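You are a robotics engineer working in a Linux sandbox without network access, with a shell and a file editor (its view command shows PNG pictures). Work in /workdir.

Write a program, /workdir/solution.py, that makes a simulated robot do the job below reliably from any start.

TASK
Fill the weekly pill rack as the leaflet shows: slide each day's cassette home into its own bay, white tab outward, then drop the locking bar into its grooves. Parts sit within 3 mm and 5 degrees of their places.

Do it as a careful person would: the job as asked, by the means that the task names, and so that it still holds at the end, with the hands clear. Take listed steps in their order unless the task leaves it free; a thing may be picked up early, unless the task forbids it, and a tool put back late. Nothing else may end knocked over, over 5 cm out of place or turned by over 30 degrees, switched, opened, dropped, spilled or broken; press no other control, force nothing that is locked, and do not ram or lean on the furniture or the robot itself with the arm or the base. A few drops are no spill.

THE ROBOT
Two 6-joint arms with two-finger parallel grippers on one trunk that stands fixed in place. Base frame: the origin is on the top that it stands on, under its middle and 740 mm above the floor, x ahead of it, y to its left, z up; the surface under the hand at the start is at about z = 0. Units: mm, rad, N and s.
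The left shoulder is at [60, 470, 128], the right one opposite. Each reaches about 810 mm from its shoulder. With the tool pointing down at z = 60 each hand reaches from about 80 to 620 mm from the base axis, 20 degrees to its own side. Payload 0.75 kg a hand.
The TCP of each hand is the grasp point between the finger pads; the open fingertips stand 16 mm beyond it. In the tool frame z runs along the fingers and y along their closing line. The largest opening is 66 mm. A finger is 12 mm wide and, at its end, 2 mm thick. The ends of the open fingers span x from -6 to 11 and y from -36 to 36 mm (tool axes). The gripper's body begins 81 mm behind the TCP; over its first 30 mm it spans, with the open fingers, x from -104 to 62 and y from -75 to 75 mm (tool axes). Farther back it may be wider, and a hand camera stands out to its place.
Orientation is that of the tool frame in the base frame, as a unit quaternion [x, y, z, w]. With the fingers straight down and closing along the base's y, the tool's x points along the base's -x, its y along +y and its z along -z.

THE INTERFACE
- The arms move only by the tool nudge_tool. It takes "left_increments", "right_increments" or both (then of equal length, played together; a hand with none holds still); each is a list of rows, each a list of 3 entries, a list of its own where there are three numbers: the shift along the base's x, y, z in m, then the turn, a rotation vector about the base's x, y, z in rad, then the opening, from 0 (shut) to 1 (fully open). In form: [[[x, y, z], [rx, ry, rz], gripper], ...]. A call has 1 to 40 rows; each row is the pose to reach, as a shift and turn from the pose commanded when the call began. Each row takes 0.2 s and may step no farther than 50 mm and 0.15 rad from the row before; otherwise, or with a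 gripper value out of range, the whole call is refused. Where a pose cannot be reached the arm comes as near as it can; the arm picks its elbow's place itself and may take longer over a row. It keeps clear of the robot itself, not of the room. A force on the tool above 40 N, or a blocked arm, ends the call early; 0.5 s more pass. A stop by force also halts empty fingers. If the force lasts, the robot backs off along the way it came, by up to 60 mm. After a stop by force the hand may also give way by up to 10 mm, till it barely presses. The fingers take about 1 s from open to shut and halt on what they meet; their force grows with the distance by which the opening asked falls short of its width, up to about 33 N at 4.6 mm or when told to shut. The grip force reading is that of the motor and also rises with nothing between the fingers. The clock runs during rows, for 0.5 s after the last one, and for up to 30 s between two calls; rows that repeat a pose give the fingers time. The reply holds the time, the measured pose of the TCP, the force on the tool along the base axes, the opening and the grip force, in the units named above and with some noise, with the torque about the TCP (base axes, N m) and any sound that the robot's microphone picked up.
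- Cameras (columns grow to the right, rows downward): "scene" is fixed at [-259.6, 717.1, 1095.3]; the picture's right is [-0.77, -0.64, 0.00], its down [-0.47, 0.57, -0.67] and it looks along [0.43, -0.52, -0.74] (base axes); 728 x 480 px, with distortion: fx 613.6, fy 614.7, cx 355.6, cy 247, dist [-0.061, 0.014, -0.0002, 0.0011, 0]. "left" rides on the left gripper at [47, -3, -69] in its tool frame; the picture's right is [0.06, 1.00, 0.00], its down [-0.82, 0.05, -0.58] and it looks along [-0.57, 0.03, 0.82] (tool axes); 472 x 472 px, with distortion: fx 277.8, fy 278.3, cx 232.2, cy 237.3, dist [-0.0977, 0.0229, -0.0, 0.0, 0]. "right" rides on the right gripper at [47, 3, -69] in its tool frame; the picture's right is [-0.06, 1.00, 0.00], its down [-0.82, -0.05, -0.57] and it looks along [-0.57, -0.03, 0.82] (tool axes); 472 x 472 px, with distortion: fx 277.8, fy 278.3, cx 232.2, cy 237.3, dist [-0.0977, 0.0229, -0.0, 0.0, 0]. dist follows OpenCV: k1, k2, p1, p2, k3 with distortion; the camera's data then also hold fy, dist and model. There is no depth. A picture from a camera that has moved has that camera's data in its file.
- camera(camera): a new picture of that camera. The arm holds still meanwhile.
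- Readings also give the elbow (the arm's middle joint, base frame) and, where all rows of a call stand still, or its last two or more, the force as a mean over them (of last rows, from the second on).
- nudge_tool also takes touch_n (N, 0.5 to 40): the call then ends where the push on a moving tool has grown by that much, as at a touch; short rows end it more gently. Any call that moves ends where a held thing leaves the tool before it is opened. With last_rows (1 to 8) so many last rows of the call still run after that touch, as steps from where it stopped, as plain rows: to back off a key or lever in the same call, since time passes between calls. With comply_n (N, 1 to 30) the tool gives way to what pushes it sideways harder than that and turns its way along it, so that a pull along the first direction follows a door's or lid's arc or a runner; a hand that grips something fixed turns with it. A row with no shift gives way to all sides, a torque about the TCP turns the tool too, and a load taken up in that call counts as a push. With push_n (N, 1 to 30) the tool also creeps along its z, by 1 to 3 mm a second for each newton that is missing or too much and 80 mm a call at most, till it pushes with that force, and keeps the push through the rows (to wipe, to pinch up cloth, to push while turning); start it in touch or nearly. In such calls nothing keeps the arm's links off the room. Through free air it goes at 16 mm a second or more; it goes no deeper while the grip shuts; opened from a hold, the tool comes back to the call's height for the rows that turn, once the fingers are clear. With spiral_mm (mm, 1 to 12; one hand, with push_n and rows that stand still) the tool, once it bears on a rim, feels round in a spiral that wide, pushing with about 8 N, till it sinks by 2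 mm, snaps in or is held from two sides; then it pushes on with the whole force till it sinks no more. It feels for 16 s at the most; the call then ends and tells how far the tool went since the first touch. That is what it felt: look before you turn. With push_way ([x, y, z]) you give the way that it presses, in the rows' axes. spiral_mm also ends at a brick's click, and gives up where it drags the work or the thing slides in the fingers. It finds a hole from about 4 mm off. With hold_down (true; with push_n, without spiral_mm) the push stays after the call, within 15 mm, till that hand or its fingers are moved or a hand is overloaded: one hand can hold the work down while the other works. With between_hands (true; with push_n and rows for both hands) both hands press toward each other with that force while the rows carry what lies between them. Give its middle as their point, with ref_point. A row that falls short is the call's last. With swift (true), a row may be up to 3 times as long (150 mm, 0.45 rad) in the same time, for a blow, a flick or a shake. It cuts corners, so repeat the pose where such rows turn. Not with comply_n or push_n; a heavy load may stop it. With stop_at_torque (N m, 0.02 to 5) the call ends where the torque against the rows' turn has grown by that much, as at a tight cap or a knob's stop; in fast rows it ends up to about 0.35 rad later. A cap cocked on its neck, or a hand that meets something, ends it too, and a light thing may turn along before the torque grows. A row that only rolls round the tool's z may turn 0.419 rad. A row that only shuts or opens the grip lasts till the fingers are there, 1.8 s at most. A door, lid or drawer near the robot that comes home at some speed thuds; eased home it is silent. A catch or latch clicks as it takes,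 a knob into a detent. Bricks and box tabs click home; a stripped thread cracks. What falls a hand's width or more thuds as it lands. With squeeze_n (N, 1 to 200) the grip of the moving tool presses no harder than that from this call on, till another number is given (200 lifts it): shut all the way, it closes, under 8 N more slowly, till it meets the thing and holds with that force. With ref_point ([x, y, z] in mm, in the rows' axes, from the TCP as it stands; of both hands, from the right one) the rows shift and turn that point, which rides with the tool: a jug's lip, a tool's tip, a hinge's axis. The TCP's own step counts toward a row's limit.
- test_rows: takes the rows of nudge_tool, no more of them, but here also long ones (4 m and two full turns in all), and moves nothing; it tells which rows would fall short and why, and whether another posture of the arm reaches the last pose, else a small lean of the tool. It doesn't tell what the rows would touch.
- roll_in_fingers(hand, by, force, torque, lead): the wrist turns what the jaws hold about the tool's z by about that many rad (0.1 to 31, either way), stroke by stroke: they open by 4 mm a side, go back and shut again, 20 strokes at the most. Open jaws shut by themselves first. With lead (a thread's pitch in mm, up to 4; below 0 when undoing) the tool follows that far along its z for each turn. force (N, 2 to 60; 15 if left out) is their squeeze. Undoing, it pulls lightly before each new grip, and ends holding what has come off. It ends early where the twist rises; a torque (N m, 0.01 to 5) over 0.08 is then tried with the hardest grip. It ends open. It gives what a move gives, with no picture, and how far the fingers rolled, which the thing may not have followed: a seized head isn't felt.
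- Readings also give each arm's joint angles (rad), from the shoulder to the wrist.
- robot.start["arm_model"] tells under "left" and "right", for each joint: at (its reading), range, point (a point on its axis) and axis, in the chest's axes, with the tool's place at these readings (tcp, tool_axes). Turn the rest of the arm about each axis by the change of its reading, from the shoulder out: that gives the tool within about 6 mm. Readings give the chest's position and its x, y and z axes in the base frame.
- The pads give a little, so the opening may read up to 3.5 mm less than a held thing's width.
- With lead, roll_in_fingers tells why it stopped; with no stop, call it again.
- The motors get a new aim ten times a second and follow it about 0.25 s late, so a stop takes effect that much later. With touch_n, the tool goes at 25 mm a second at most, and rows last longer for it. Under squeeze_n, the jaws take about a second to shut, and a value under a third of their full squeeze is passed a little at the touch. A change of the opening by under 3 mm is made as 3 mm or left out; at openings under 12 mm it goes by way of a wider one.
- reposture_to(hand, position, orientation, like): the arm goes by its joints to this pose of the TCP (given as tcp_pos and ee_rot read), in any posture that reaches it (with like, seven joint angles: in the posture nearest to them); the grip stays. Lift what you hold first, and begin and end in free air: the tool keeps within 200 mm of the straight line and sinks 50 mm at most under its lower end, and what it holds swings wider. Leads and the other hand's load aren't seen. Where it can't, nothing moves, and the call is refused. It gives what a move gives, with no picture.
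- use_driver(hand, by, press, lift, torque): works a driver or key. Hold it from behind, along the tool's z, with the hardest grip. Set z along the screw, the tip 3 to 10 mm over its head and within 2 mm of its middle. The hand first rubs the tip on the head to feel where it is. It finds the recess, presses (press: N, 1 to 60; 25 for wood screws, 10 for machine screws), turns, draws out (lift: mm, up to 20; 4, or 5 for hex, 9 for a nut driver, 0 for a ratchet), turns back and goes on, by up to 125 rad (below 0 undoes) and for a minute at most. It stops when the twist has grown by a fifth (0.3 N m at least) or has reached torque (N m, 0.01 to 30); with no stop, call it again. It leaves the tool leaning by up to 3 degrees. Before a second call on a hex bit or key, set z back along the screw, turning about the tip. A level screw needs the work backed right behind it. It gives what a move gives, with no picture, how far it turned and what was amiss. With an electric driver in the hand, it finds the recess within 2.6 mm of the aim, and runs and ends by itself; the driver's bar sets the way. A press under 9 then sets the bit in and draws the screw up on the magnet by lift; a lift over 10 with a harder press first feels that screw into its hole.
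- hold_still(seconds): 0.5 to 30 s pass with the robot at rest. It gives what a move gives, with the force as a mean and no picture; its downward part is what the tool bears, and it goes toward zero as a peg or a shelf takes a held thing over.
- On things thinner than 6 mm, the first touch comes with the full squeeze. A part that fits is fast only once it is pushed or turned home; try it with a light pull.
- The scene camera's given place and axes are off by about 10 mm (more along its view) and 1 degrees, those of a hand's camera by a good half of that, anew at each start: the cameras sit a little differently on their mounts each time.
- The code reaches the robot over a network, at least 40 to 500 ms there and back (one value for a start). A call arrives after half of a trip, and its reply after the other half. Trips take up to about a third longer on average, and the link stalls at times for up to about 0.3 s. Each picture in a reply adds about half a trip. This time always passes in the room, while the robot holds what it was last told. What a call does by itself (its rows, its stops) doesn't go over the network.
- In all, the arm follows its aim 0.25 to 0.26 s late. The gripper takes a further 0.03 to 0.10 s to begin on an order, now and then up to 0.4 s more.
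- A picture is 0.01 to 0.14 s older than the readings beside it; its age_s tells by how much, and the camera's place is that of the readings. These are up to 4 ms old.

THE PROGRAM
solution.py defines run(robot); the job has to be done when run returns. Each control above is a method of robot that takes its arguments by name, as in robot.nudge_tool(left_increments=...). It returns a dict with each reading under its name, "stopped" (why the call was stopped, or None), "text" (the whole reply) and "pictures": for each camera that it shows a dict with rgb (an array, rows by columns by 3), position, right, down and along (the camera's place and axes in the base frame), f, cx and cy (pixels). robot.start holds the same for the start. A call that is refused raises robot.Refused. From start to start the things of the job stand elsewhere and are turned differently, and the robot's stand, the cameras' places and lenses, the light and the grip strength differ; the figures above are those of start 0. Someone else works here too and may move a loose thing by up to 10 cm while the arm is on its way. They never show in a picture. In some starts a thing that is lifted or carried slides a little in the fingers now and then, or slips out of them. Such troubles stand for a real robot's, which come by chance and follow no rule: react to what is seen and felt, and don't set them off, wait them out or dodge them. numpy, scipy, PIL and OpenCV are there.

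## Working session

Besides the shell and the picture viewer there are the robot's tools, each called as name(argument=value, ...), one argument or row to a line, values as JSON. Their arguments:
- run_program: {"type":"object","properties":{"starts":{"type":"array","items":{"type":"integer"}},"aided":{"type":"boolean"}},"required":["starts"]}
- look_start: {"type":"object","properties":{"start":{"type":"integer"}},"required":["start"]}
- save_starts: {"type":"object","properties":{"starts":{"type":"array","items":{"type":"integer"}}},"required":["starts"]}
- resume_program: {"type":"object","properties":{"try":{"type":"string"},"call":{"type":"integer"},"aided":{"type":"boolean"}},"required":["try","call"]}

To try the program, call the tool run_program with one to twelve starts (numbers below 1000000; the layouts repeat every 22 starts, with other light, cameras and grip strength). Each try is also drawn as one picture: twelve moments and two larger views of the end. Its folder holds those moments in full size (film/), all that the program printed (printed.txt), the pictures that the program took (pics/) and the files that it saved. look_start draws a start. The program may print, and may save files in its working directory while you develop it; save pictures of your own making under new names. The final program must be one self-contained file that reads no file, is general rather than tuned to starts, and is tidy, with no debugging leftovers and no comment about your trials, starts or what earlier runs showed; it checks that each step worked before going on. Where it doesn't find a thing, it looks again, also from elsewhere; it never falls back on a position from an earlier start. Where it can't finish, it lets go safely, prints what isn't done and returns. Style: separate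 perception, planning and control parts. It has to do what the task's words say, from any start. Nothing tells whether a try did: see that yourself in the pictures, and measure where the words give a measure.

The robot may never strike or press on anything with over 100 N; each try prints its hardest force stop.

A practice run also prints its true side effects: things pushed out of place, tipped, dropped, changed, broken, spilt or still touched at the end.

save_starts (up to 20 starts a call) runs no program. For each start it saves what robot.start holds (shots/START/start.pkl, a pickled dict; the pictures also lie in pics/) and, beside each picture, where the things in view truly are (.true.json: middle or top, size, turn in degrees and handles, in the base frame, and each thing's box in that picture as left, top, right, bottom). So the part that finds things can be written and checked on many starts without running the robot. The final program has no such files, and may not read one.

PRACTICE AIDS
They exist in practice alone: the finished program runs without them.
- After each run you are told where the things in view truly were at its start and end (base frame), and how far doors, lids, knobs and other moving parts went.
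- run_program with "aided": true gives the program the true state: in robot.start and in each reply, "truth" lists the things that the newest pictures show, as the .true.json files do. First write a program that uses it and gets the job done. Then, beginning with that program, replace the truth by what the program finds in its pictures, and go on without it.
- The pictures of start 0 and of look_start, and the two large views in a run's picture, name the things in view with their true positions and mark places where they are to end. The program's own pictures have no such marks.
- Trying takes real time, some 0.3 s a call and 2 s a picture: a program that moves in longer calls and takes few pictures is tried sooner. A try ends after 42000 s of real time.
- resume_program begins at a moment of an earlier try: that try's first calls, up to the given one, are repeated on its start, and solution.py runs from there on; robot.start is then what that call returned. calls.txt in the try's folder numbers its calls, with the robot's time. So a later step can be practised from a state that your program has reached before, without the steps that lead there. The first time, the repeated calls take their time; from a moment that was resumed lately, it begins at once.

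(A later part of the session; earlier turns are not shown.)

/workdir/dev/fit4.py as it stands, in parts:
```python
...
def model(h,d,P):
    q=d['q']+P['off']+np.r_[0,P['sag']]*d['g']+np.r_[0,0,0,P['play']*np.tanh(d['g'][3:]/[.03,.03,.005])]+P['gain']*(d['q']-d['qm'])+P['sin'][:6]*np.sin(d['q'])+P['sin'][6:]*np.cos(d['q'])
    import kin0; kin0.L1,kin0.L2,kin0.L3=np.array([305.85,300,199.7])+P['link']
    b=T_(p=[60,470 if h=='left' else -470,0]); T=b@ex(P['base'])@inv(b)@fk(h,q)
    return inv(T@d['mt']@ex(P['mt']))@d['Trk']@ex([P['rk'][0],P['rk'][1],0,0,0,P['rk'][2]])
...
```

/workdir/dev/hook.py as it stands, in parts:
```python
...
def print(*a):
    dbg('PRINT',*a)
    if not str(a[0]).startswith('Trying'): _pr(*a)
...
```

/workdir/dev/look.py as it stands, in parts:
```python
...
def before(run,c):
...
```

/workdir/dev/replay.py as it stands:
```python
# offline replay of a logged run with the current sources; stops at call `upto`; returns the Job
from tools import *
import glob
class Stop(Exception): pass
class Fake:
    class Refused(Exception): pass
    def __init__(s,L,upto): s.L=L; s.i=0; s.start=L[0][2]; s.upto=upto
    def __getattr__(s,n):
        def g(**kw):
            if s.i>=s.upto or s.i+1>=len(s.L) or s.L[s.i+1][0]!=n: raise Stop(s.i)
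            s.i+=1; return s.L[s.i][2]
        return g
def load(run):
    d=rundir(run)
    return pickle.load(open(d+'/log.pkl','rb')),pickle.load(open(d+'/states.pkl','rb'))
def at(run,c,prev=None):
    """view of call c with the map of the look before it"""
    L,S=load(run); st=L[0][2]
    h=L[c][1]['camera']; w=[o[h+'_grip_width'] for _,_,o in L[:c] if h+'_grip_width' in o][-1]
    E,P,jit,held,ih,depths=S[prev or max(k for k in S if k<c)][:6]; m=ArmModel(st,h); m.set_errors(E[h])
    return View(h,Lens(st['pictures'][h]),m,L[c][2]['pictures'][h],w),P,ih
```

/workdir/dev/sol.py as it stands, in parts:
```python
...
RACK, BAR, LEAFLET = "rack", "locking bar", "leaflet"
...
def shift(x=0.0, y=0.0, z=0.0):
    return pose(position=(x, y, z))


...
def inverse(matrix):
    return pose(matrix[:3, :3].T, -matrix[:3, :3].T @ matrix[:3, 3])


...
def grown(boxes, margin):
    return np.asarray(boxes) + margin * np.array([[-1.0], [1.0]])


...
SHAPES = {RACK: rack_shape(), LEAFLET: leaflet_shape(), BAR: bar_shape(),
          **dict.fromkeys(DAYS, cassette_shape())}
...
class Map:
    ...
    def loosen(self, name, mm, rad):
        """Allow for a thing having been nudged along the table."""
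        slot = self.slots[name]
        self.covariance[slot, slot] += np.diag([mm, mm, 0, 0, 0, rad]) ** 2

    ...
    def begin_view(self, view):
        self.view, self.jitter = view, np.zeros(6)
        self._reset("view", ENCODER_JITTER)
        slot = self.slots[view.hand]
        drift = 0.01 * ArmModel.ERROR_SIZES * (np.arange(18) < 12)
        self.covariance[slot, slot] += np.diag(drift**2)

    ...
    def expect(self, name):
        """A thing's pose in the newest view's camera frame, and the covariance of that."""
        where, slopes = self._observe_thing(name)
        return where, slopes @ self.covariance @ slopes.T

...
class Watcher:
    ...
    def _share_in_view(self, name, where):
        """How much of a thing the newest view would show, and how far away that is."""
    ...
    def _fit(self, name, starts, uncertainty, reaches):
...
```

```bash
cd /workdir && grep -n -B9 -A3 "call 155" runs/020_start5/dbg.txt | cut -c1-190; grep -n -B6 "Trouble.*call 196" runs/020_start5/dbg.txt | cut -c1-190; grep -n -B8 "Trouble.*call 480" runs/020_start9/dbg.txt | cut -c1-190;  grep -n -B6 "Trouble.*call 191" runs/020_start6/dbg.txt | cut -c1-190; cat dev/look.py; cat dev/show.py
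```

```text
73-  swing l 5 z 188 miss [-0.9 -1.   1.1] [ 4. -6. -4.]
74-  swing r 5 z 189 miss [ 1.  -0.4 -1.4] [ 6. -1. -4.]
75-  look#136 r Wed
76-> slide_in right Wednesday call 140
77-  swing r 6 z 85 miss [-1.5  1.5  3.8] [ 9. -1.  1.]
78-  look#143 r rac,Wed slid [  0.1   0.1   0.4 -12.6   0.1  -0.2] nose [  0.4 -13.6  43.1 -43.6  -2.6 171.5]
79-  look#150 r rac,Wed slid [ 0.   0.3  0.6 16.7  0.  -0.4] nose [ -2.6  -6.7   3.8  -8.8   1.  169.5]
80-  look#152 r rac,Wed slid [-0.  -0.   0.1 -0.5 -0.3 -0.1] nose [ -2.   -7.8   2.4 -21.2  -1.5 168.7]
81-  look#154 r Wed slid [-0.  -0.1  0.  -3.3 -0.1 -0.5]
82:!! Trouble the rack is not where it was call 155
83-PRINT Trying again: the rack is not where it was.
84:> lay_down right  call 155
85-  swing r 6 z 84 miss [ 0.2 -0.6 -2.4] [-6. -1. -5.]
86-  look#158 r Wed slid [  0.2  -0.3  -0.5 -18.1  -8.5   0.8]
87-  look#163 r Wed
99-  look#179 r Wed
100-> slide_in right Wednesday call 183
101-  swing r 6 z 85 miss [ 1.4 -0.8  6.7] [ 7. -5.  5.]
102-  look#186 r rac,Wed slid [  0.1   0.3   0.4 -16.2   0.   -0.8] nose [ -3.1 -11.2  45.3 -43.3   0.4 175.3]
103-  look#193 r rac,Wed slid [ 0.   0.   0.2  2.1  0.1 -0.5] nose [ -1.7  -7.5   1.2 -21.7  -2.7 170.2]
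104-  look#195 r Wed slid [-0.   0.2  0.3 10.7 -0.1  0.2]
105:!! Trouble the rack is not where it was call 196
308-> shove rack right   call 464
309-  swing r 5 z 105 miss [ 0.2  1.7 -0.9] [-3. -1.  4.]
310-  look#467 r rac
311-  swing r 5 z 158 miss [-0.9 -0.6  0.6] [1. 4. 3.]
312-  look#478 r rac
313-> verify locking bar call 478
314-  swing r 5 z 159 miss [1.  1.4 1.8] [14. -2.  2.]
315-  look#480 r 
316:!! Trouble the rack is not where it was call 480
93-  look#177 r Fri,Sun,rac
94-> slide_in right Friday call 182
95-  swing r 6 z 73 miss [-0.5 -0.9  1.4] [-3. -1. -3.]
96-  look#184 r Fri,rac slid [ -0.1   0.2   0.2 -14.7   3.9  -3.7] nose [  0.2 -12.5  41.7 -33.2  -0.4 163.1]
97-  look#188 r Fri,rac slid [-0.   0.2  0.1  8.6 -0.   0.1] nose [ -2.5  -6.5   2.3  -9.2   0.9 173.1]
98-  look#190 r Fri slid [-0.  -0.1 -0.  -2.7  0.1  0.1]
99:!! Trouble the rack is not where it was call 191
# look.py run call : redo one look from the state of the look before, telling each fit
from replay import *
def before(run,c):
    L,S=load(run); st=L[0][2]; p=max(k for k in S if k<c); h=L[c][1]['camera']; w=[o[h+'_grip_width'] for _,_,o in L[:c] if h+'_grip_width' in o][-1]
    E,P,jit,held,ih,depths,C=S[p]; M={k:ArmModel(st,k) for k in HANDS}
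    for k in M: M[k].set_errors(E[k])
    W=Map(M); W.poses=dict(P); W.covariance=C.astype(float); wa=Watcher(W)
    if S[c][3]!=held:
        held=S[c][3]; ih=held and inverse(grasps_of(held)[0].held)
    for n in [held,*S[c][5]]:
        if n: W.poses.pop(n,None); wa.loose.remove(n)
    return W,wa,View(h,Lens(st['pictures'][h]),M[h],L[c][2]['pictures'][h],w),held,ih
def spy():
    ft=sol.fit_thing
    def s(view,n,g,U,reach=6,*a,**k):
        f=ft(view,n,g,U,reach,*a,**k); print(' ',n[:4],'r%.0f seen %.2f m %.2f like %.2f'%(reach,f.seen,f.matched,f.likeness),(to_motion(inverse(g)@f.pose)*[1,1,1,1e3,1e3,1e3]).round(1)); return f
    sol.fit_thing=s
    su=Map.surprise
    def s2(self,n,f): r=su(self,n,f); print('  surprise %.1f'%r); return r
    Map.surprise=s2
if __name__=='__main__':
    W,wa,v,held,ih=before(sys.argv[1],int(sys.argv[2])); spy()
    if held and 'ih' in sys.argv: ih=load(sys.argv[1])[1][int(sys.argv[2])][4]@shift(0,0,0)
    W.loosen(RACK,.3,.002); W.begin_view(v); print(wa.see(held,ih))
    if held: print(wa.in_hand(held,ih) is not None)
# usage: show.py run scale call call ...
from tools import *
import glob
d=rundir(sys.argv[1])
L=pickle.load(open(d+'/log.pkl','rb')); S=pickle.load(open(d+'/states.pkl','rb')); st=L[0][2]
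ims=[];lab=[]
for c in map(int,sys.argv[3:]):
    h=L[c][1]['camera']; w=[o[h+'_grip_width'] for _,_,o in L[:c] if h+'_grip_width' in o][-1]
    E,P,jit,held,ih,depths=S[c][:6]; m=ArmModel(st,h); m.set_errors(E[h])
    v=View(h,Lens(st['pictures'][h]),m,L[c][2]['pictures'][h],w); C=inverse(v.camera@from_motion(jit))
    items=[(SHAPES[n],C@p) for n,p in P.items()]
    if held: items.append((SHAPES[held],inverse(m.mount)@ih))
    if RACK in P: items+=[(SHAPES[n],C@P[RACK]@shift(bay_x(n),y,FLOOR)) for n,y in depths.items()]
    ims.append(draw(v,items)); lab.append(str(c))
mont(ims,'/workdir/v/a.png',min(len(ims),4),float(sys.argv[2])/2,labels=lab)
```

```bash
cd /workdir/dev && python look.py 020.5 154; python look.py 020.5 195;  python look.py 020.6 190; python look.py 020.9 480 | head -20; python show.py 020.5 1 152 154 195
```

```text
set()
  Wedn r6 seen 0.66 m 0.82 like 0.00 [-0.  -0.1  0.  -3.3 -0.1 -0.5]
True
set()
  Wedn r6 seen 0.65 m 0.82 like 0.00 [-0.   0.2  0.3 10.7 -0.1  0.2]
True
set()
  Frid r6 seen 0.66 m 0.87 like 0.00 [-0.  -0.1 -0.  -2.7  0.1  0.1]
True
  rack r8 seen 0.71 m 0.72 like 0.84 [-0.  -0.3 -0.  -1.2  0.5  0.1]
  rack r10 seen 0.71 m 0.72 like 0.84 [ 0.7  0.7 -0.  -1.2  0.2 -6.9]
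  rack r20 seen 0.71 m 0.72 like 0.84 [ 0.7  0.7 -0.  -1.2  0.1 -6.9]
  rack r10 seen 0.51 m 0.14 like 0.47 [ -3.2   3.2  -3.1 -41.7  46.8  82.3]
  rack r20 seen 0.51 m 0.14 like 0.49 [ -4.7   3.1  -3.2 -45.3  64.8 122.1]
  rack r10 seen 0.62 m 0.53 like 0.45 [  0.7  -0.9   0.4   4.5  -6.5 -15. ]
  rack r20 seen 0.62 m 0.53 like 0.45 [  0.5  -0.9   0.3   4.8  -4.2 -10.8]
  rack r10 seen 0.55 m 0.14 like 0.45 [ -2.4   6.5  -4.3 -29.4  25.3  36.2]
  rack r20 seen 0.58 m 0.16 like 0.47 [-2.2 16.1 -8.  -2.5 25.2 43.3]
  rack r10 seen 0.51 m 0.15 like 0.41 [ -2.4   1.5  -2.3 -46.9  28.9  47.3]
  rack r20 seen 0.49 m 0.22 like 0.42 [  2.7 -12.3   3.3 -80.6  12.3  18.3]
  lock r10 seen 0.65 m 0.50 like 0.00 [ -1.6  -0.4   1.4  15.1  18.8 -32. ]
  lock r20 seen 0.65 m 0.50 like 0.00 [ -1.6  -0.5   1.3  15.2  18.  -31.6]
  lock r10 seen 0.67 m 0.53 like 0.00 [-0.3  0.4  0.2  8.1  6.6 -1.4]
  lock r10 seen 0.64 m 0.51 like 0.00 [-1.1  0.7  0.5 10.   0.6  2.6]
  lock r10 seen 0.58 m 0.49 like 0.00 [-1.3  0.8  0.5  8.8  3.   1.4]
  lock r10 seen 0.71 m 0.71 like 0.00 [-0.7  2.1  2.1 -2.2 -2.2  8.1]
  lock r10 seen 0.50 m 0.46 like 0.00 [-4.4  1.1  0.7  7.9  3.3 -0.6]
  lock r10 seen 0.64 m 0.46 like 0.00 [ -0.5  -0.4  -0.4  10.9 -13.8  18.5]
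  lock r10 seen 0.38 m 0.40 like 0.00 [-0.9  0.8  0.4  3.  -1.5  3.7]
```

View /workdir/v/a.png

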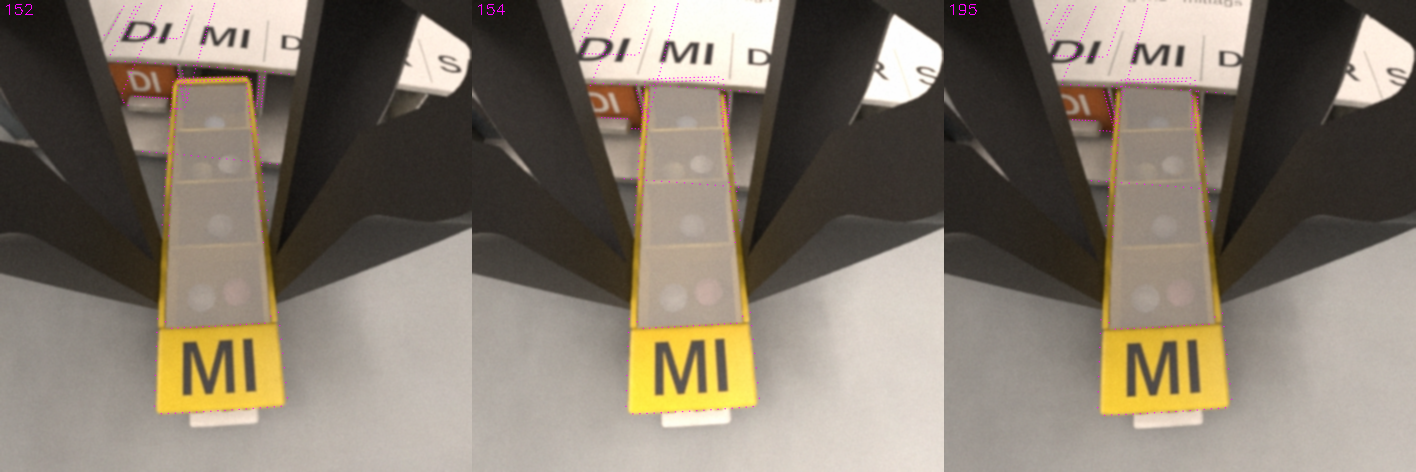

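```bash
cd /workdir && cat src/30_fit.py src/50_map.py
```

```text
# ======================================================================================
# Perception: fitting a shape to a picture of a hand camera
# ======================================================================================

GLARE = 0.3  # pixels


def sample(image, pixels):
    if pixels.size == 0:
        return np.zeros(pixels.shape[:-1], image.dtype)
    pixels = pixels.astype(np.float32)
    return cv2.remap(image, pixels[..., 0], pixels[..., 1], cv2.INTER_LINEAR,
                     borderMode=cv2.BORDER_REPLICATE)


def square(size):
    return np.ones((size, size), np.uint8)


class Lens:
    def __init__(self, picture):
        self.size = np.array(picture["rgb"].shape[1::-1])
        self.focal = np.array([picture["f"], picture.get("fy", picture["f"])])
        self.centre = np.array([picture["cx"], picture["cy"]])
        self.k1, self.k2 = picture.get("dist", (0.0, 0.0))[:2]
        self.rays, self.fine_rays = self._ray_grid(1), self._ray_grid(2)
        self.widest = (self.rays[..., :2] ** 2).sum(-1).max()
        self.pinhole = np.c_[self.focal[0] * X, self.focal[1] * Y, np.r_[self.centre + 30, 1]]
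        cells = np.dstack([*np.meshgrid(*map(np.arange, self.size + 60)), np.ones(self.size + 60)])
        self.bent = self.project(cells @ np.linalg.inv(self.pinhole).T).astype(np.float32)

    def _stretch(self, radius2):
        return 1 + self.k1 * radius2 + self.k2 * radius2**2

    def _ray_grid(self, fineness):
        axes = [(np.arange(n * fineness) + 0.5) / fineness - 0.5 for n in self.size]
        seen = (np.stack(np.meshgrid(*axes), -1) - self.centre) / self.focal
        ray = seen
        for _ in range(10):
            ray = seen / self._stretch((ray**2).sum(-1, keepdims=True))
        return np.dstack([ray, np.ones(ray.shape[:2])]).astype(np.float32)

    def project(self, points):
        """Pixels of points in the camera's frame; those behind it land far outside."""
        ray = points[..., :2] / np.maximum(points[..., 2:], 1e-3)
        radius2 = np.minimum((ray**2).sum(-1, keepdims=True), self.widest)
        return np.clip(ray * self._stretch(radius2) * self.focal + self.centre, -1e4, 1e4)

    def straighten(self, image):
        """The image as the pinhole would show it."""
        return cv2.remap(image, self.bent, None, cv2.INTER_LINEAR)

    def inside(self, pixels, border=3):
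        return ((pixels > border) & (pixels < self.size - 1 - border)).all(-1)

    def sensitivity(self, points, directions):
        """How far points move along picture directions with a small motion of their thing."""
        pixels = self.project(points)
        by_shift = np.stack([((self.project(points + 0.01 * axis) - pixels) * directions).sum(1)
                             for axis in (X, Y, Z)], 1) / 0.01
        return np.c_[by_shift, np.cross(points, by_shift)]


class View:
    """A picture of a hand camera, with the joint readings that go with it."""

    def __init__(self, hand, lens, model, picture, opening):
        self.hand, self.lens, self.model, self.opening = hand, lens, model, opening
        self.joints = model.built.backward(given_camera_pose(picture) @ inverse(model.given_mount))
        self.rgb = cv2.GaussianBlur(picture["rgb"].astype(np.float32), (0, 0), 0.7)
        self.grey = self.rgb.mean(2)
        self.blind = self.finger_mask()
        open_rgb = self.rgb[self.blind == 0]
        self.level = np.median(open_rgb.mean(1))
        self.white = np.median(open_rgb / (open_rgb.mean(1, keepdims=True) + 1), axis=0)
        reddish = cv2.GaussianBlur(self.rgb @ np.float32([0.6, 0.3, 0.1]), (0, 0), 0.4)
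        paper = cv2.morphologyEx(reddish, cv2.MORPH_CLOSE, square(17))
        self.ink = 1 - reddish / np.maximum(paper, 20)

    def days(self):
        """For each pixel, the number of the day whose colour it has, or -1."""
        hue, saturation, value = cv2.split(cv2.cvtColor(self.rgb / self.white, cv2.COLOR_RGB2HSV))
        nearest = np.cos(np.radians(hue)[..., None] - list(HUES.values())).argmax(2)
        return np.where((saturation > 0.22) & (saturation * value > 0.1 * self.level), nearest, -1)

    @property
    def camera(self):
        return self.model.camera(self.joints)

    def finger_mask(self):
        """1 where the fingers hide the view."""
        to_camera = inverse(self.model.mount)

        def beyond(a, b, inner):
            normal = np.cross(apply(to_camera, a), apply(to_camera, b))
            normal *= np.sign(normal @ apply(to_camera, inner))
            return self.lens.rays @ normal.astype(np.float32) > 0

        mask = False
        for side in (-1, 1):
            root, far, near, flank = finger_outline(self.opening, side)
            inner = (root + far + near + flank) / 4
            wedge = beyond(far, near, inner) & beyond(near, flank, inner)
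            mask |= beyond(root, far, inner) & (wedge | beyond(*FINGER_ROOT, root))
        return cv2.dilate(mask.astype(np.uint8), square(7))

    def colour(self, hue):
        """How strongly each pixel leans toward a hue; zero for white, grey and black."""
        weights = np.cos(hue - np.radians([0, 120, 240])) / self.white
        return self.rgb @ weights.astype(np.float32)

    def warmth(self):
        """Red less blue, whatever the shade; the grey bar is cooler than the grey table."""
        rgb = cv2.GaussianBlur(self.rgb / self.white, (0, 0), 0.6)
        return np.clip((rgb[..., 0] - rgb[..., 2]) / (rgb.mean(2) + 5), -0.3, 0.3)

    def channel(self, name):
        if name == BAR:
            return 2 * self.level * self.warmth + 0.5 * self.grey
        return self.colour(HUES[name]) if name in DAYS else self.grey

    def unlike(self, points):
        """How far each pixel's colour is from the one seen at some points."""
        pixels = self.lens.project(points)
        colour = np.median(sample(self.rgb, pixels[None, self.lens.inside(pixels)])[0], axis=0)
        return np.linalg.norm(self.rgb - colour, axis=2) / np.float32(np.sqrt(3))

    def shows(self, pixels):
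        return self.lens.inside(pixels) & (sample(self.blind, pixels[None])[0] == 0)


@dataclass
class Fit:
    """A thing's pose in the camera's frame, and how well the picture bears it out."""

    pose: np.ndarray
    information: np.ndarray
    seen: float = 0.0  # part of its edges that are in view
    matched: float = 0.0  # part of those that were found
    likeness: float = 0.0  # of its print, if it has one
    roughness: float = 0.2  # how far the model may be from the real thing

    @property
    def merit(self):
        return self.matched + self.likeness

    def covariance(self):
        floor = carried(spread(self.roughness, self.roughness / 120), self.pose)
        return np.linalg.inv(0.1 * self.information + np.linalg.inv(spread(200, 1.0))) + floor


def covered(points, covers):
    """Which points in the camera's frame lie behind other things, given as (pose, boxes)."""
    hidden = np.zeros(len(points), bool)
    for where, boxes in covers:
        back = inverse(where)
        hidden |= behind_boxes(apply(back, points), back[:3, 3], boxes)
    return hidden


def edges_in_view(view, shape, where, covers=()):
    """Points, pixels, picture normals and expected signs of the visible edge samples."""
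    eye = inverse(where)[:3, 3]
    facing = np.einsum("nkc,nc->nk", shape.faces, eye - shape.points)
    chosen = (facing.prod(1) <= 0) & ~behind_boxes(shape.points, eye, grown(shape.boxes, -0.15))
    points = apply(where, shape.points[chosen])
    pixels = view.lens.project(points)
    along, rising = (view.lens.project(points + 0.5 * way[chosen] @ where[:3, :3].T) - pixels
                     for way in (shape.along, shape.rising))
    length = np.linalg.norm(along, axis=1)
    normals = np.c_[-along[:, 1], along[:, 0]] / (length[:, None] + 1e-9)
    signs = np.sign((rising * normals).sum(1))
    ok = view.shows(pixels) & (length > 0.08) & ~covered(points, covers)
    return points[ok], pixels[ok], normals[ok], signs[ok], ok.sum() / max(len(ok), 1)


def edge_offsets(view, image, pixels, normals, signs, reach):
    """Distance along each normal to the likeliest edge; NaN where there is none."""
    steps = np.arange(-reach - 1, reach + 1.01, 0.5)
    line = pixels[:, None] + steps[:, None] * normals[:, None]
    aside = normals[:, None, ::-1] * (-1.2, 1.2)
    profile = sum(sample(image, line + k * aside) for k in (-1, 0, 1)) / 3
    slope = (profile[:, 2:] - profile[:, :-2]) * signs[:, None] / view.level
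    before, here, after = slope[:, :-2], slope[:, 1:-1], slope[:, 2:]
    peak = (here >= before) & (here > after) & (here > 0.015)
    peak &= sample(view.blind, line[:, 2:-2]) == 0
    merit = peak * np.sqrt(np.clip(here, 0, 0.15)) * np.exp(-1.4 * (steps[2:-2] / reach) ** 2)
    best = np.arange(len(pixels)), merit.argmax(1)
    curve = np.minimum(before[best] - 2 * here[best] + after[best], -1e-9)
    offsets = steps[2:-2][best[1]] + 0.25 * (before[best] - after[best]) / curve
    return np.where(merit[best] > 0, offsets, np.nan)


def meet_plane(rays, plane):
    """Where a camera's rays meet a frame's x-y plane: the spots on it, and the rays' lengths."""
    camera = inverse(plane).astype(np.float32)
    ways = rays @ camera[:3, :3].T
    length = -camera[2, 3] / np.minimum(ways[..., 2], -1e-3)
    return ways[..., :2] * length[..., None] + camera[:2, 3], length


def print_residuals(view, ink, where, blur, covers):
    """Compare a print with the picture: sensitivities, residuals and likeness."""
    lens, plane = view.lens, where @ ink.frame
    spots, length = meet_plane(lens.rays, plane)
    on_print = (np.abs(spots) < ink.half - 1.5).all(2) & (length > 0) & (view.blind == 0)
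    on_print = cv2.erode(on_print.astype(np.uint8), square(5))
    left, top, width, height = cv2.boundingRect(on_print)
    if min(width, height) < 10:
        return None
    part = np.s_[top:top + height, left:left + width]
    spots = meet_plane(lens.fine_rays[2 * top:2 * (top + height), 2 * left:2 * (left + width)],
                       plane)[0]
    drawn = cv2.resize(sample(ink.image, (spots + ink.half) / ink.step - 0.5), (width, height),
                       interpolation=cv2.INTER_AREA)
    drawn = cv2.GaussianBlur(drawn, (0, 0), np.hypot(1.1, blur))
    usable = on_print[part].astype(np.float32)
    seen = view.ink[part] * usable
    if blur:
        seen = cv2.GaussianBlur(seen, (0, 0), blur)
    slope = np.dstack([cv2.Sobel(drawn, -1, 1, 0), cv2.Sobel(drawn, -1, 0, 1)]) / 8
    chosen = (usable > 0) & ((np.linalg.norm(slope, axis=2) > 0.012 / (1 + blur)) | (drawn > 0.1))
    points = (lens.rays[part][chosen] * length[part][chosen, None]).astype(float)
    free = ~covered(points, covers)
    if free.sum() < 100:
        return None
    drawn, seen = (v[chosen][free] - v[chosen][free].mean() for v in (drawn, seen))
    likeness = drawn @ seen / (np.linalg.norm(drawn) * np.linalg.norm(seen) + 1e-9)
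    gain = max(likeness, 0.5) * seen.std() / drawn.std() + 1e-6
    return lens.sensitivity(points[free], slope[chosen][free]), seen / gain - drawn, likeness


def robust_step(terms, prior, drift):
    """The motion that best explains some residuals, and the information that they hold.

    A seventh unknown takes up the glare that shifts all edges toward their darker side.
    """
    step = np.zeros(7)
    for _ in range(3):
        information, pull = np.diag([0] * 6 + [1 / GLARE**2]), np.r_[prior @ drift, 0]
        for slopes, misses, weight, scale in terms:
            weights = weight / (1 + ((misses + slopes @ step) / scale) ** 2)
            information += slopes.T @ (slopes * weights[:, None])
            pull += slopes.T @ (weights * misses)
        step = -np.linalg.solve(information + np.pad(prior, (0, 1)), pull)
    shared = information[6, :6]
    return step[:6], information[:6, :6] - np.outer(shared, shared) / information[6, 6]


def fit_shape(view, shape, image, guess, uncertainty, reach=6, covers=()):
    """Refine a pose in the camera's frame from coarse to fine, starting `reach` pixels off."""
    fit = Fit(guess, np.zeros((6, 6)))
    prior = np.linalg.inv(uncertainty)
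    for radius in [r for r in (28, 20, 14, 10, 8, 6, 4, 3) if r <= reach] + [2, 2, 2]:
        points, pixels, normals, signs, fit.seen = edges_in_view(view, shape, fit.pose, covers)
        terms, blur = [], (radius - 2) / 2
        if len(points) >= 8:
            offsets = edge_offsets(view, image, pixels, normals, signs, radius)
            found = ~np.isnan(offsets)
            fit.matched = np.sum(np.abs(offsets[found]) < 1.3) / len(offsets)
            slopes = np.c_[view.lens.sensitivity(points, normals), signs]
            terms.append((slopes[found], -offsets[found], 1.0, max(0.4, radius / 5)))
        printed = shape.printed and print_residuals(view, shape.pattern, fit.pose, blur, covers)
        fit.likeness = printed[2] if printed else 0.0
        if printed:
            terms.append((np.pad(printed[0], ((0, 0), (0, 1))), printed[1], 12 * (1 + blur) ** 2, 0.15))
        if not terms:
            return Fit(guess, np.zeros((6, 6)))
        step, fit.information = robust_step(terms, prior, to_motion(fit.pose @ inverse(guess)))
        fit.pose = from_motion(step) @ fit.pose
    return fit


def fit_thing(view, name, guess, uncertainty, reach=6, covers=(), plain_ground=True):
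    image = view.channel(name)
    if name == BAR and not plain_ground:
        image = view.unlike(apply(guess, np.linspace((-90, 0, 6), (90, 0, 6), 40)))
    fit = fit_shape(view, SHAPES[name], image, guess, uncertainty, reach, covers)
    fit.roughness = {RACK: 0.2 if fit.seen > 0.35 else 0.5, LEAFLET: 3.0}.get(name, 0.7)
    return fit


def fit_fingers(view):
    """The tool's pose in its camera's frame, from the outline of the fingers."""
    view.blind[:] = 0
    shape, guess = finger_shape(view.opening), inverse(view.model.mount)
    starts = [shift(x, y) @ guess for x, y in itertools.product((-4, 0, 4), repeat=2)]
    fits = [fit_shape(view, shape, view.grey, start, spread(4, 0.009), 20) for start in starts]
    return max(fits, key=lambda fit: fit.matched)


# ======================================================================================
# Map
# ======================================================================================

ENCODER_JITTER = spread(0.25, 0.001)


class Map:
    """One Kalman filter over both arms' errors and the poses of all things.

    Its state also holds the error of the newest view alone, which the encoders' coarse
    steps cause.  A thing's part of the state is a small motion in the thing's own frame.
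    """

    def __init__(self, models):
        self.models, self.poses = models, {}
        sizes = {**dict.fromkeys(HANDS, 18), "view": 6, **dict.fromkeys(SHAPES, 6)}
        ends = np.cumsum(list(sizes.values()))
        self.slots = {key: slice(end - size, end) for (key, size), end in zip(sizes.items(), ends)}
        self.covariance = np.zeros((ends[-1], ends[-1]))
        self.view, self.jitter = None, np.zeros(6)
        for hand in HANDS:
            self._reset(hand, np.diag(ArmModel.ERROR_SIZES**2))

    def _reset(self, key, covariance):
        slot = self.slots[key]
        self.covariance[slot], self.covariance[:, slot] = 0, 0
        self.covariance[slot, slot] = covariance

    def put(self, name, where, uncertainty):
        """Enter a thing anew; the uncertainty is given along the base's axes."""
        self.poses[name] = where
        self._reset(name, carried(uncertainty, pose(where[:3, :3].T)))

    def forget(self, name):
        self.poses.pop(name, None)

    def loosen(self, name, mm, rad):
        """Allow for a thing having been nudged along the table."""
        slot = self.slots[name]
        self.covariance[slot, slot] += np.diag([mm, mm, 0, 0, 0, rad]) ** 2

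    def distrust(self):
        """Keep all estimates, but take them as no better than first guesses."""
        for hand in HANDS:
            self._reset(hand, np.diag(np.r_[ArmModel.ERROR_SIZES[:12] ** 2,
                                            self.covariance.diagonal()[self.slots[hand]][12:]]))
        for name, where in self.poses.items():
            self.put(name, where, ON_TABLE / 4)

    def begin_view(self, view):
        self.view, self.jitter = view, np.zeros(6)
        self._reset("view", ENCODER_JITTER)
        slot = self.slots[view.hand]
        drift = 0.01 * ArmModel.ERROR_SIZES * (np.arange(18) < 12)
        self.covariance[slot, slot] += np.diag(drift**2)

    def camera(self):
        """The best estimate of the newest view's camera pose."""
        return self.view.camera @ from_motion(self.jitter)

    def _observe_thing(self, name):
        camera, by_errors = self.view.model.camera_sensitivity(self.view.joints)
        where = inverse(camera @ from_motion(self.jitter)) @ self.poses[name]
        slopes = np.zeros((6, len(self.covariance)))
        slopes[:, self.slots[self.view.hand]] = -by_errors
        slopes[:, self.slots["view"]] = -np.eye(6)
        slopes[:, self.slots[name]] = adjoint(where)
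        return where, slopes

    def _observe_fingers(self):
        slopes = np.zeros((6, len(self.covariance)))
        slopes[:, self.slots[self.view.hand]][:, 12:] = -np.eye(6)
        return inverse(self.view.model.mount), slopes

    def expect(self, name):
        """A thing's pose in the newest view's camera frame, and the covariance of that."""
        where, slopes = self._observe_thing(name)
        return where, slopes @ self.covariance @ slopes.T

    def surprise(self, name, fit):
        """Squared Mahalanobis distance of a fit from what is expected."""
        where, uncertainty = self.expect(name)
        miss = to_motion(fit.pose @ inverse(where))
        return miss @ np.linalg.solve(uncertainty + fit.covariance(), miss)

    def supposing(self, name, where, uncertainty):
        """A copy of the map, not to be updated, in which a thing is entered anew."""
        trial = copy.copy(self)
        trial.poses, trial.covariance = dict(self.poses), self.covariance.copy()
        trial.put(name, where, uncertainty)
        return trial

    def _advance(self, step):
        for hand, model in self.models.items():
            model.set_errors(model.errors + step[self.slots[hand]])
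        self.jitter = self.jitter + step[self.slots["view"]]
        for name in self.poses:
            self.poses[name] = self.poses[name] @ from_motion(step[self.slots[name]])

    def _update(self, observe, fit):
        moved, noise = np.zeros(len(self.covariance)), fit.covariance()
        for _ in range(3):
            where, slopes = observe()
            shared = slopes @ self.covariance
            gain = np.linalg.solve(shared @ slopes.T + noise, shared).T
            total = gain @ (to_motion(fit.pose @ inverse(where)) + slopes @ moved)
            self._advance(total - moved)
            moved = total
        self.covariance -= gain @ shared
        self.covariance = (self.covariance + self.covariance.T) / 2

    def add_thing(self, name, fit):
        self._update(lambda: self._observe_thing(name), fit)

    def add_fingers(self, fit):
        self._update(self._observe_fingers, fit)
```

```bash
cd /workdir && cat src/40_find.py; cd dev; python look.py 020.9 480 | grep -A1 -m3 -E "surprise"; python show.py 020.9 1 478 480 484
```

```text
# ======================================================================================
# Perception: finding a thing whose place is not known
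# ======================================================================================

WORK_AREA = box((-20, 700), (-700, 700), (-50, 400))
ON_TABLE = np.diag([30, 30, 0.1, 0.002, 0.002, 0.3]) ** 2  # what is known of a thing lying flat
ASKEW = spread(10, 0.15)  # and of one that has fallen on something
ROUGHLY = spread(6, 0.06)  # how well a search places a thing
# A cassette's body or its window also fit the other way round, the bar's rod also when it lies.
LOOKALIKES = {BAR: [rolled(BAR, roll) for roll in (1.57, -1.57)], **dict.fromkeys(
    DAYS, [flat_pose(0, y, np.pi) for y in (TAIL + NOSE, LABEL_END + NOSE - RIM)])}


def search(view, camera, image, pattern, step, trials, reach, count):
    """The best poses of a pattern in an image that is zero where it tells nothing.

    Each trial pose is varied within the pattern's plane by up to `reach` along x and y.
    """
    straight = view.lens.straighten(np.where(view.blind, 0, image).astype(np.float32))
    template = pattern.coarse(step)
    border = np.round(np.array(reach) / step).astype(int)
    size = template.shape[::-1] + 2 * border
    from_cells = np.c_[step * X, step * Y, np.r_[(1 - size) * step / 2, 0]]
    chequer = 0.03 * (np.indices(size[::-1], np.float32).sum(0) % 2)  # keeps blanks from matching
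    found = []
    for trial in trials:
        plane = inverse(camera) @ trial @ pattern.frame
        warp = view.lens.pinhole @ (plane[:3, :3] @ from_cells + np.outer(plane[:3, 3], Z))
        flat = cv2.warpPerspective(straight, warp, tuple(size),
                                   flags=cv2.INTER_LINEAR | cv2.WARP_INVERSE_MAP)
        scores = cv2.matchTemplate(flat + chequer, template, cv2.TM_CCOEFF_NORMED)
        for _ in range(count):
            _, score, _, cell = cv2.minMaxLoc(scores)
            cv2.circle(scores, cell, 10, -1, -1)
            slide = shift(*(cell - border) * step)
            found.append((score, trial @ pattern.frame @ slide @ inverse(pattern.frame)))
    best = []
    for score, where in sorted(found, key=lambda item: -item[0]):
        if score > 0.3 and len(best) < count and box_distance(where[:3, 3], WORK_AREA) < 0:
            if all(remoteness(other, where) > 25 for other in best):
                best.append(where)
    return best


def middle_of_view(camera):
    """A spot on the table in the middle of what a hand camera sees well."""
    ahead = camera[:2, 2] / np.linalg.norm(camera[:2, 2])
    return camera[:2, 3] + 0.6 * camera[2, 3] * ahead


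def rack_guesses(view, camera):
    trials = [flat_pose(*middle_of_view(camera), yaw) for yaw in np.radians(np.arange(0, 360, 4))]
    return search(view, camera, view.ink, SHAPES[RACK].pattern, 2.5, trials, (280, 280), 5)


def leaflet_guesses(view, camera):
    """The leaflet stands ahead of the robot and faces it."""
    trials = [flat_pose(0, camera[1, 3], yaw) @ shift(0, distance)
              for yaw in np.radians(np.arange(-120, -59, 4))
              for distance in np.arange(max(camera[0, 3] + 150, 400), 800, 12)]
    return search(view, camera, view.ink, SHAPES[LEAFLET].pattern, 4, trials, (400, 12), 2)


def bar_guesses(view, camera):
    coded = np.round(128 + 400 * np.where(view.blind, 0, view.warmth)).astype(np.uint8)
    coolness = np.clip((cv2.medianBlur(coded, 81) - np.float32(coded)) / 100, 0, 0.3)
    coolness *= cv2.dilate(np.uint8(view.days >= 0), square(7)) == 0
    trials = [flat_pose(*middle_of_view(camera), yaw) for yaw in np.radians(np.arange(0, 180, 2))]
    return search(view, camera, coolness, SHAPES[BAR].pattern, 2.5, trials, (300, 300), 4)


def colour_patches(view, camera, day):
    """The patches of a day's colour in the work area: a mask, and their spots on the table."""
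    spots, length = meet_plane(view.lens.rays, inverse(camera) @ shift(z=CASSETTE_TOP / 2))
    near = (spots > WORK_AREA[0, :2]).all(2) & (spots < WORK_AREA[1, :2]).all(2)
    mask = (view.days == DAYS.index(day)) & near & (view.blind == 0)
    mask = cv2.morphologyEx(mask.astype(np.uint8), cv2.MORPH_CLOSE, square(5))
    patches = []
    for contour in cv2.findContours(mask, cv2.RETR_EXTERNAL, cv2.CHAIN_APPROX_SIMPLE)[0]:
        hull = cv2.convexHull(contour)[:, 0]
        cv2.fillConvexPoly(mask, hull, 1)
        outline = spots[hull[:, 1], hull[:, 0]]
        if len(hull) > 3 and 200 < cv2.contourArea(outline) < 12000:
            patches.append((cv2.contourArea(outline), cv2.minAreaRect(outline)[0]))
    return mask, [spot for _, spot in sorted(patches, reverse=True)[:3]]


def cassette_guesses(view, camera, day):
    """From the side a cassette shows as a patch, from above as a label with a thin rim."""
    mask, spots = colour_patches(view, camera, day)
    tint = np.clip(view.channel(day) / view.level, 0, 0.3)
    guesses = []
    for spot in spots:
        trials = [flat_pose(*spot, yaw) for yaw in np.radians(np.arange(0, 360, 6))]
        for guess in search(view, camera, mask, SHAPES[day].pattern, 2, trials[:30], (50, 50), 1):
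            guesses += [guess, guess @ LOOKALIKES[day][0]]
        guesses += search(view, camera, tint, CASSETTE_LID, 2, trials, (60, 60), 1)
    return guesses


def guesses_for(name, view, camera):
    if name in DAYS:
        return cassette_guesses(view, camera, name)
    return {RACK: rack_guesses, LEAFLET: leaflet_guesses, BAR: bar_guesses}[name](view, camera)


def fallen_guesses(name, guess, camera):
    """Poses of a part that has fallen anyhow which look much like a guess on the table."""
    sight = camera[:3, 3] - guess[:3, 3]
    steep = 0.07 if name == BAR else 0.22
    rests = ((0, 0), (0, 30), (steep, 11), (-steep, 11), (2 * steep, 22), (-2 * steep, 22))
    rolls = (0, 0.5, -0.5, 1.57, -1.57) + (np.pi,) * (name != BAR)
    return [shift(*raised * sight / sight[2]) @ guess @ rolled(name, roll, tilt)
            for roll in rolls for tilt, raised in (rests[:2] if roll > 2 else rests)]


def values_at(view, image, where, corners, covers):
    """Picture values over a flat patch of a thing; none unless a fair part of it shows."""
    points = apply(where, box_points(box(*corners), 1.5))
    pixels = view.lens.project(points)
    pixels = pixels[view.shows(pixels) & ~covered(points, covers)]
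    return sample(image, pixels[None])[0] if len(pixels) > 0.3 * len(points) else np.zeros(0)


def label_at_tail(view, day, where, covers):
    """Whether a cassette's top is coloured at the tail and clear beyond; None if it is hidden."""
    label, window = (values_at(view, view.channel(day), where, ((-10, 10), ys, [CASSETTE_TOP] * 2),
                               covers)
                     for ys in ((TAIL + 1, LABEL_END - 1), (LABEL_END + 4, NOSE - 5)))
    if not (label.size and window.size):
        return None
    return bool(np.percentile(label, 65) > max(1.7 * np.percentile(window, 65), 0.1 * view.level))


def cool_on_table(view, where, covers):
    """Whether a bar's rod is cooler all along than what is on both sides of it, and no lighter."""
    lines = [((-115, 115), (y, y), (z, z)) for y, z in ((0, ROD_TOP / 2), (-24, 0), (24, 0))]
    rod, *sides = (values_at(view, view.warmth, where, line, covers) for line in lines)
    if not all(values.size for values in (rod, *sides)):
        return False
    shade, *around = (np.median(values_at(view, view.grey, where, line, covers)) for line in lines)
    return (np.percentile(rod, 80) < min(map(np.median, sides)) - 0.02 and np.median(rod) > -0.29
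            and shade < 1.05 * max(around))


def looks_like(view, name, where, covers):
    if name == BAR:
        return any(cool_on_table(view, where @ rolled(BAR, roll), covers) for roll in (0, 1.57, -1.57))
    return name not in DAYS or label_at_tail(view, name, where, covers)


def convincing(name, fit, foretold=False):
    """The rack's edges alone will do where the map has foretold them to less than a bay."""
    if name == RACK and foretold and fit.seen > 0.05 and fit.matched > 0.6 + 0.2 * fit.seen:
        return True
    if SHAPES[name].printed:
        return fit.likeness > (0.85 if name == RACK else 0.6)
    return fit.matched > (0.65 if name == BAR else 0.55) and fit.seen > 0.4


  surprise 11.1
{'locking bar'}
```

View /workdir/v/a.png

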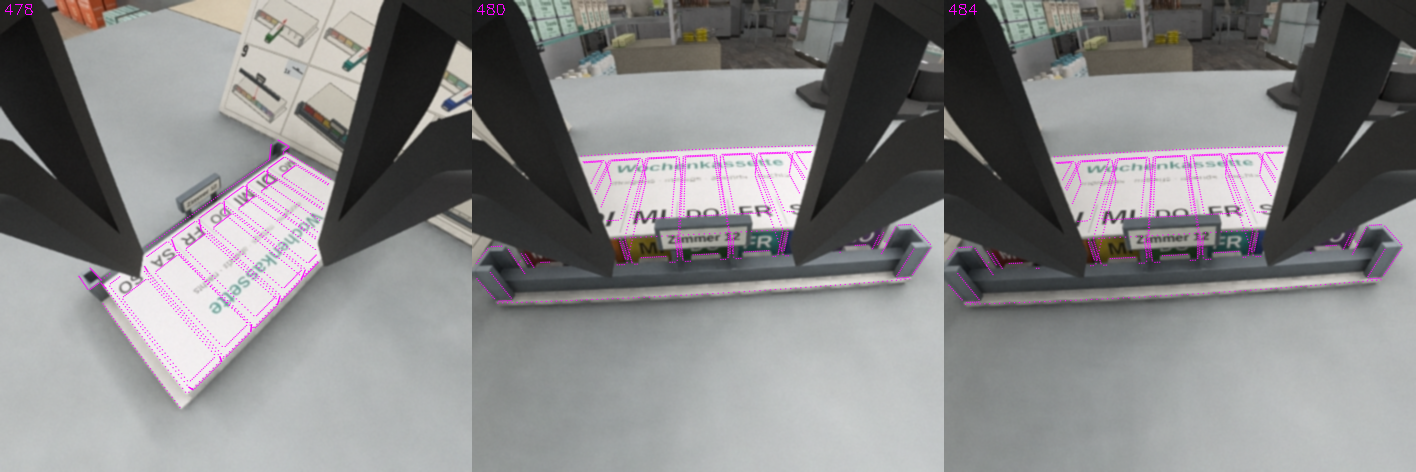

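```bash
cd /workdir/dev && cat replay.py | head -20; cat > t27.py <<'E'
# rack fit statistics: true start vs one bay off
from look import *
from multiprocessing import Pool
def one(run):
    L,S=load(run); out=[]; cs=sorted(S)
    for p,c in zip(cs,cs[1:]):
        if RACK not in S[p][1]: continue
        try: W,wa,v,held,ih=before(run,c)
        except Exception as e: continue
        if held: ih=S[c][4]
        if RACK in S[c][1]: W.poses[RACK]=S[c][1][RACK]
        W.loosen(RACK,3,.02); W.begin_view(v)
        wa.load=[(inverse(v.model.mount)@ih,grown(SHAPES[held].boxes,1.5))] if held else []
        where,U=W.expect(RACK); share,pts,dist=wa._share_in_view(RACK,where)
        if share<0.015 or dist>600: continue
        r=[]
        for x in (0,-32,32):
            f=wa._fit(RACK,[where@shift(x)],U,[12]); r+=[f.seen,f.matched,f.likeness,np.linalg.norm((f.pose-where)[:3,3])]
        out.append((run,c,share,dist,*r))
    return out
if __name__=='__main__':
    runs=['020.%d'%n for n in (5,6,9,11,14,17)]+['017.%d'%n for n in (4,13,7)]+['016.%d'%n for n in (0,3,15)]
    with Pool(2) as p: R=sum(p.map(one,runs),[])
    pickle.dump(R,open('rackstat.pkl','wb')); print(len(R))
E
time timeout 570 python t27.py
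```

```text
# offline replay of a logged run with the current sources; stops at call `upto`; returns the Job
from tools import *
import glob
class Stop(Exception): pass
class Fake:
    class Refused(Exception): pass
    def __init__(s,L,upto): s.L=L; s.i=0; s.start=L[0][2]; s.upto=upto
    def __getattr__(s,n):
        def g(**kw):
            if s.i>=s.upto or s.i+1>=len(s.L) or s.L[s.i+1][0]!=n: raise Stop(s.i)
            s.i+=1; return s.L[s.i][2]
        return g
def load(run):
    d=rundir(run)
    return pickle.load(open(d+'/log.pkl','rb')),pickle.load(open(d+'/states.pkl','rb'))
def at(run,c,prev=None):
    """view of call c with the map of the look before it"""
    L,S=load(run); st=L[0][2]
    h=L[c][1]['camera']; w=[o[h+'_grip_width'] for _,_,o in L[:c] if h+'_grip_width' in o][-1]
    E,P,jit,held,ih,depths=S[prev or max(k for k in S if k<c)][:6]; m=ArmModel(st,h); m.set_errors(E[h])
real	9m30.011s
user	0m0.524s
sys	0m0.043s
```

```bash
cd /workdir/dev && sed -i 's/^def load(run):/import functools\n@functools.lru_cache(1)\ndef load(run):/' replay.py && sed -i 's/Lens(st\[.pictures.\]\[h\])/lens_of(run,h)/; s/^def before(run,c):/@functools.lru_cache(4)\ndef lens_of(run,h): return Lens(load(run)[0][0][2]["pictures"][h])\ndef before(run,c):/' look.py && time timeout 570 python t27.py
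```

```text
988
real	6m29.870s
user	11m27.225s
sys	0m1.264s
```

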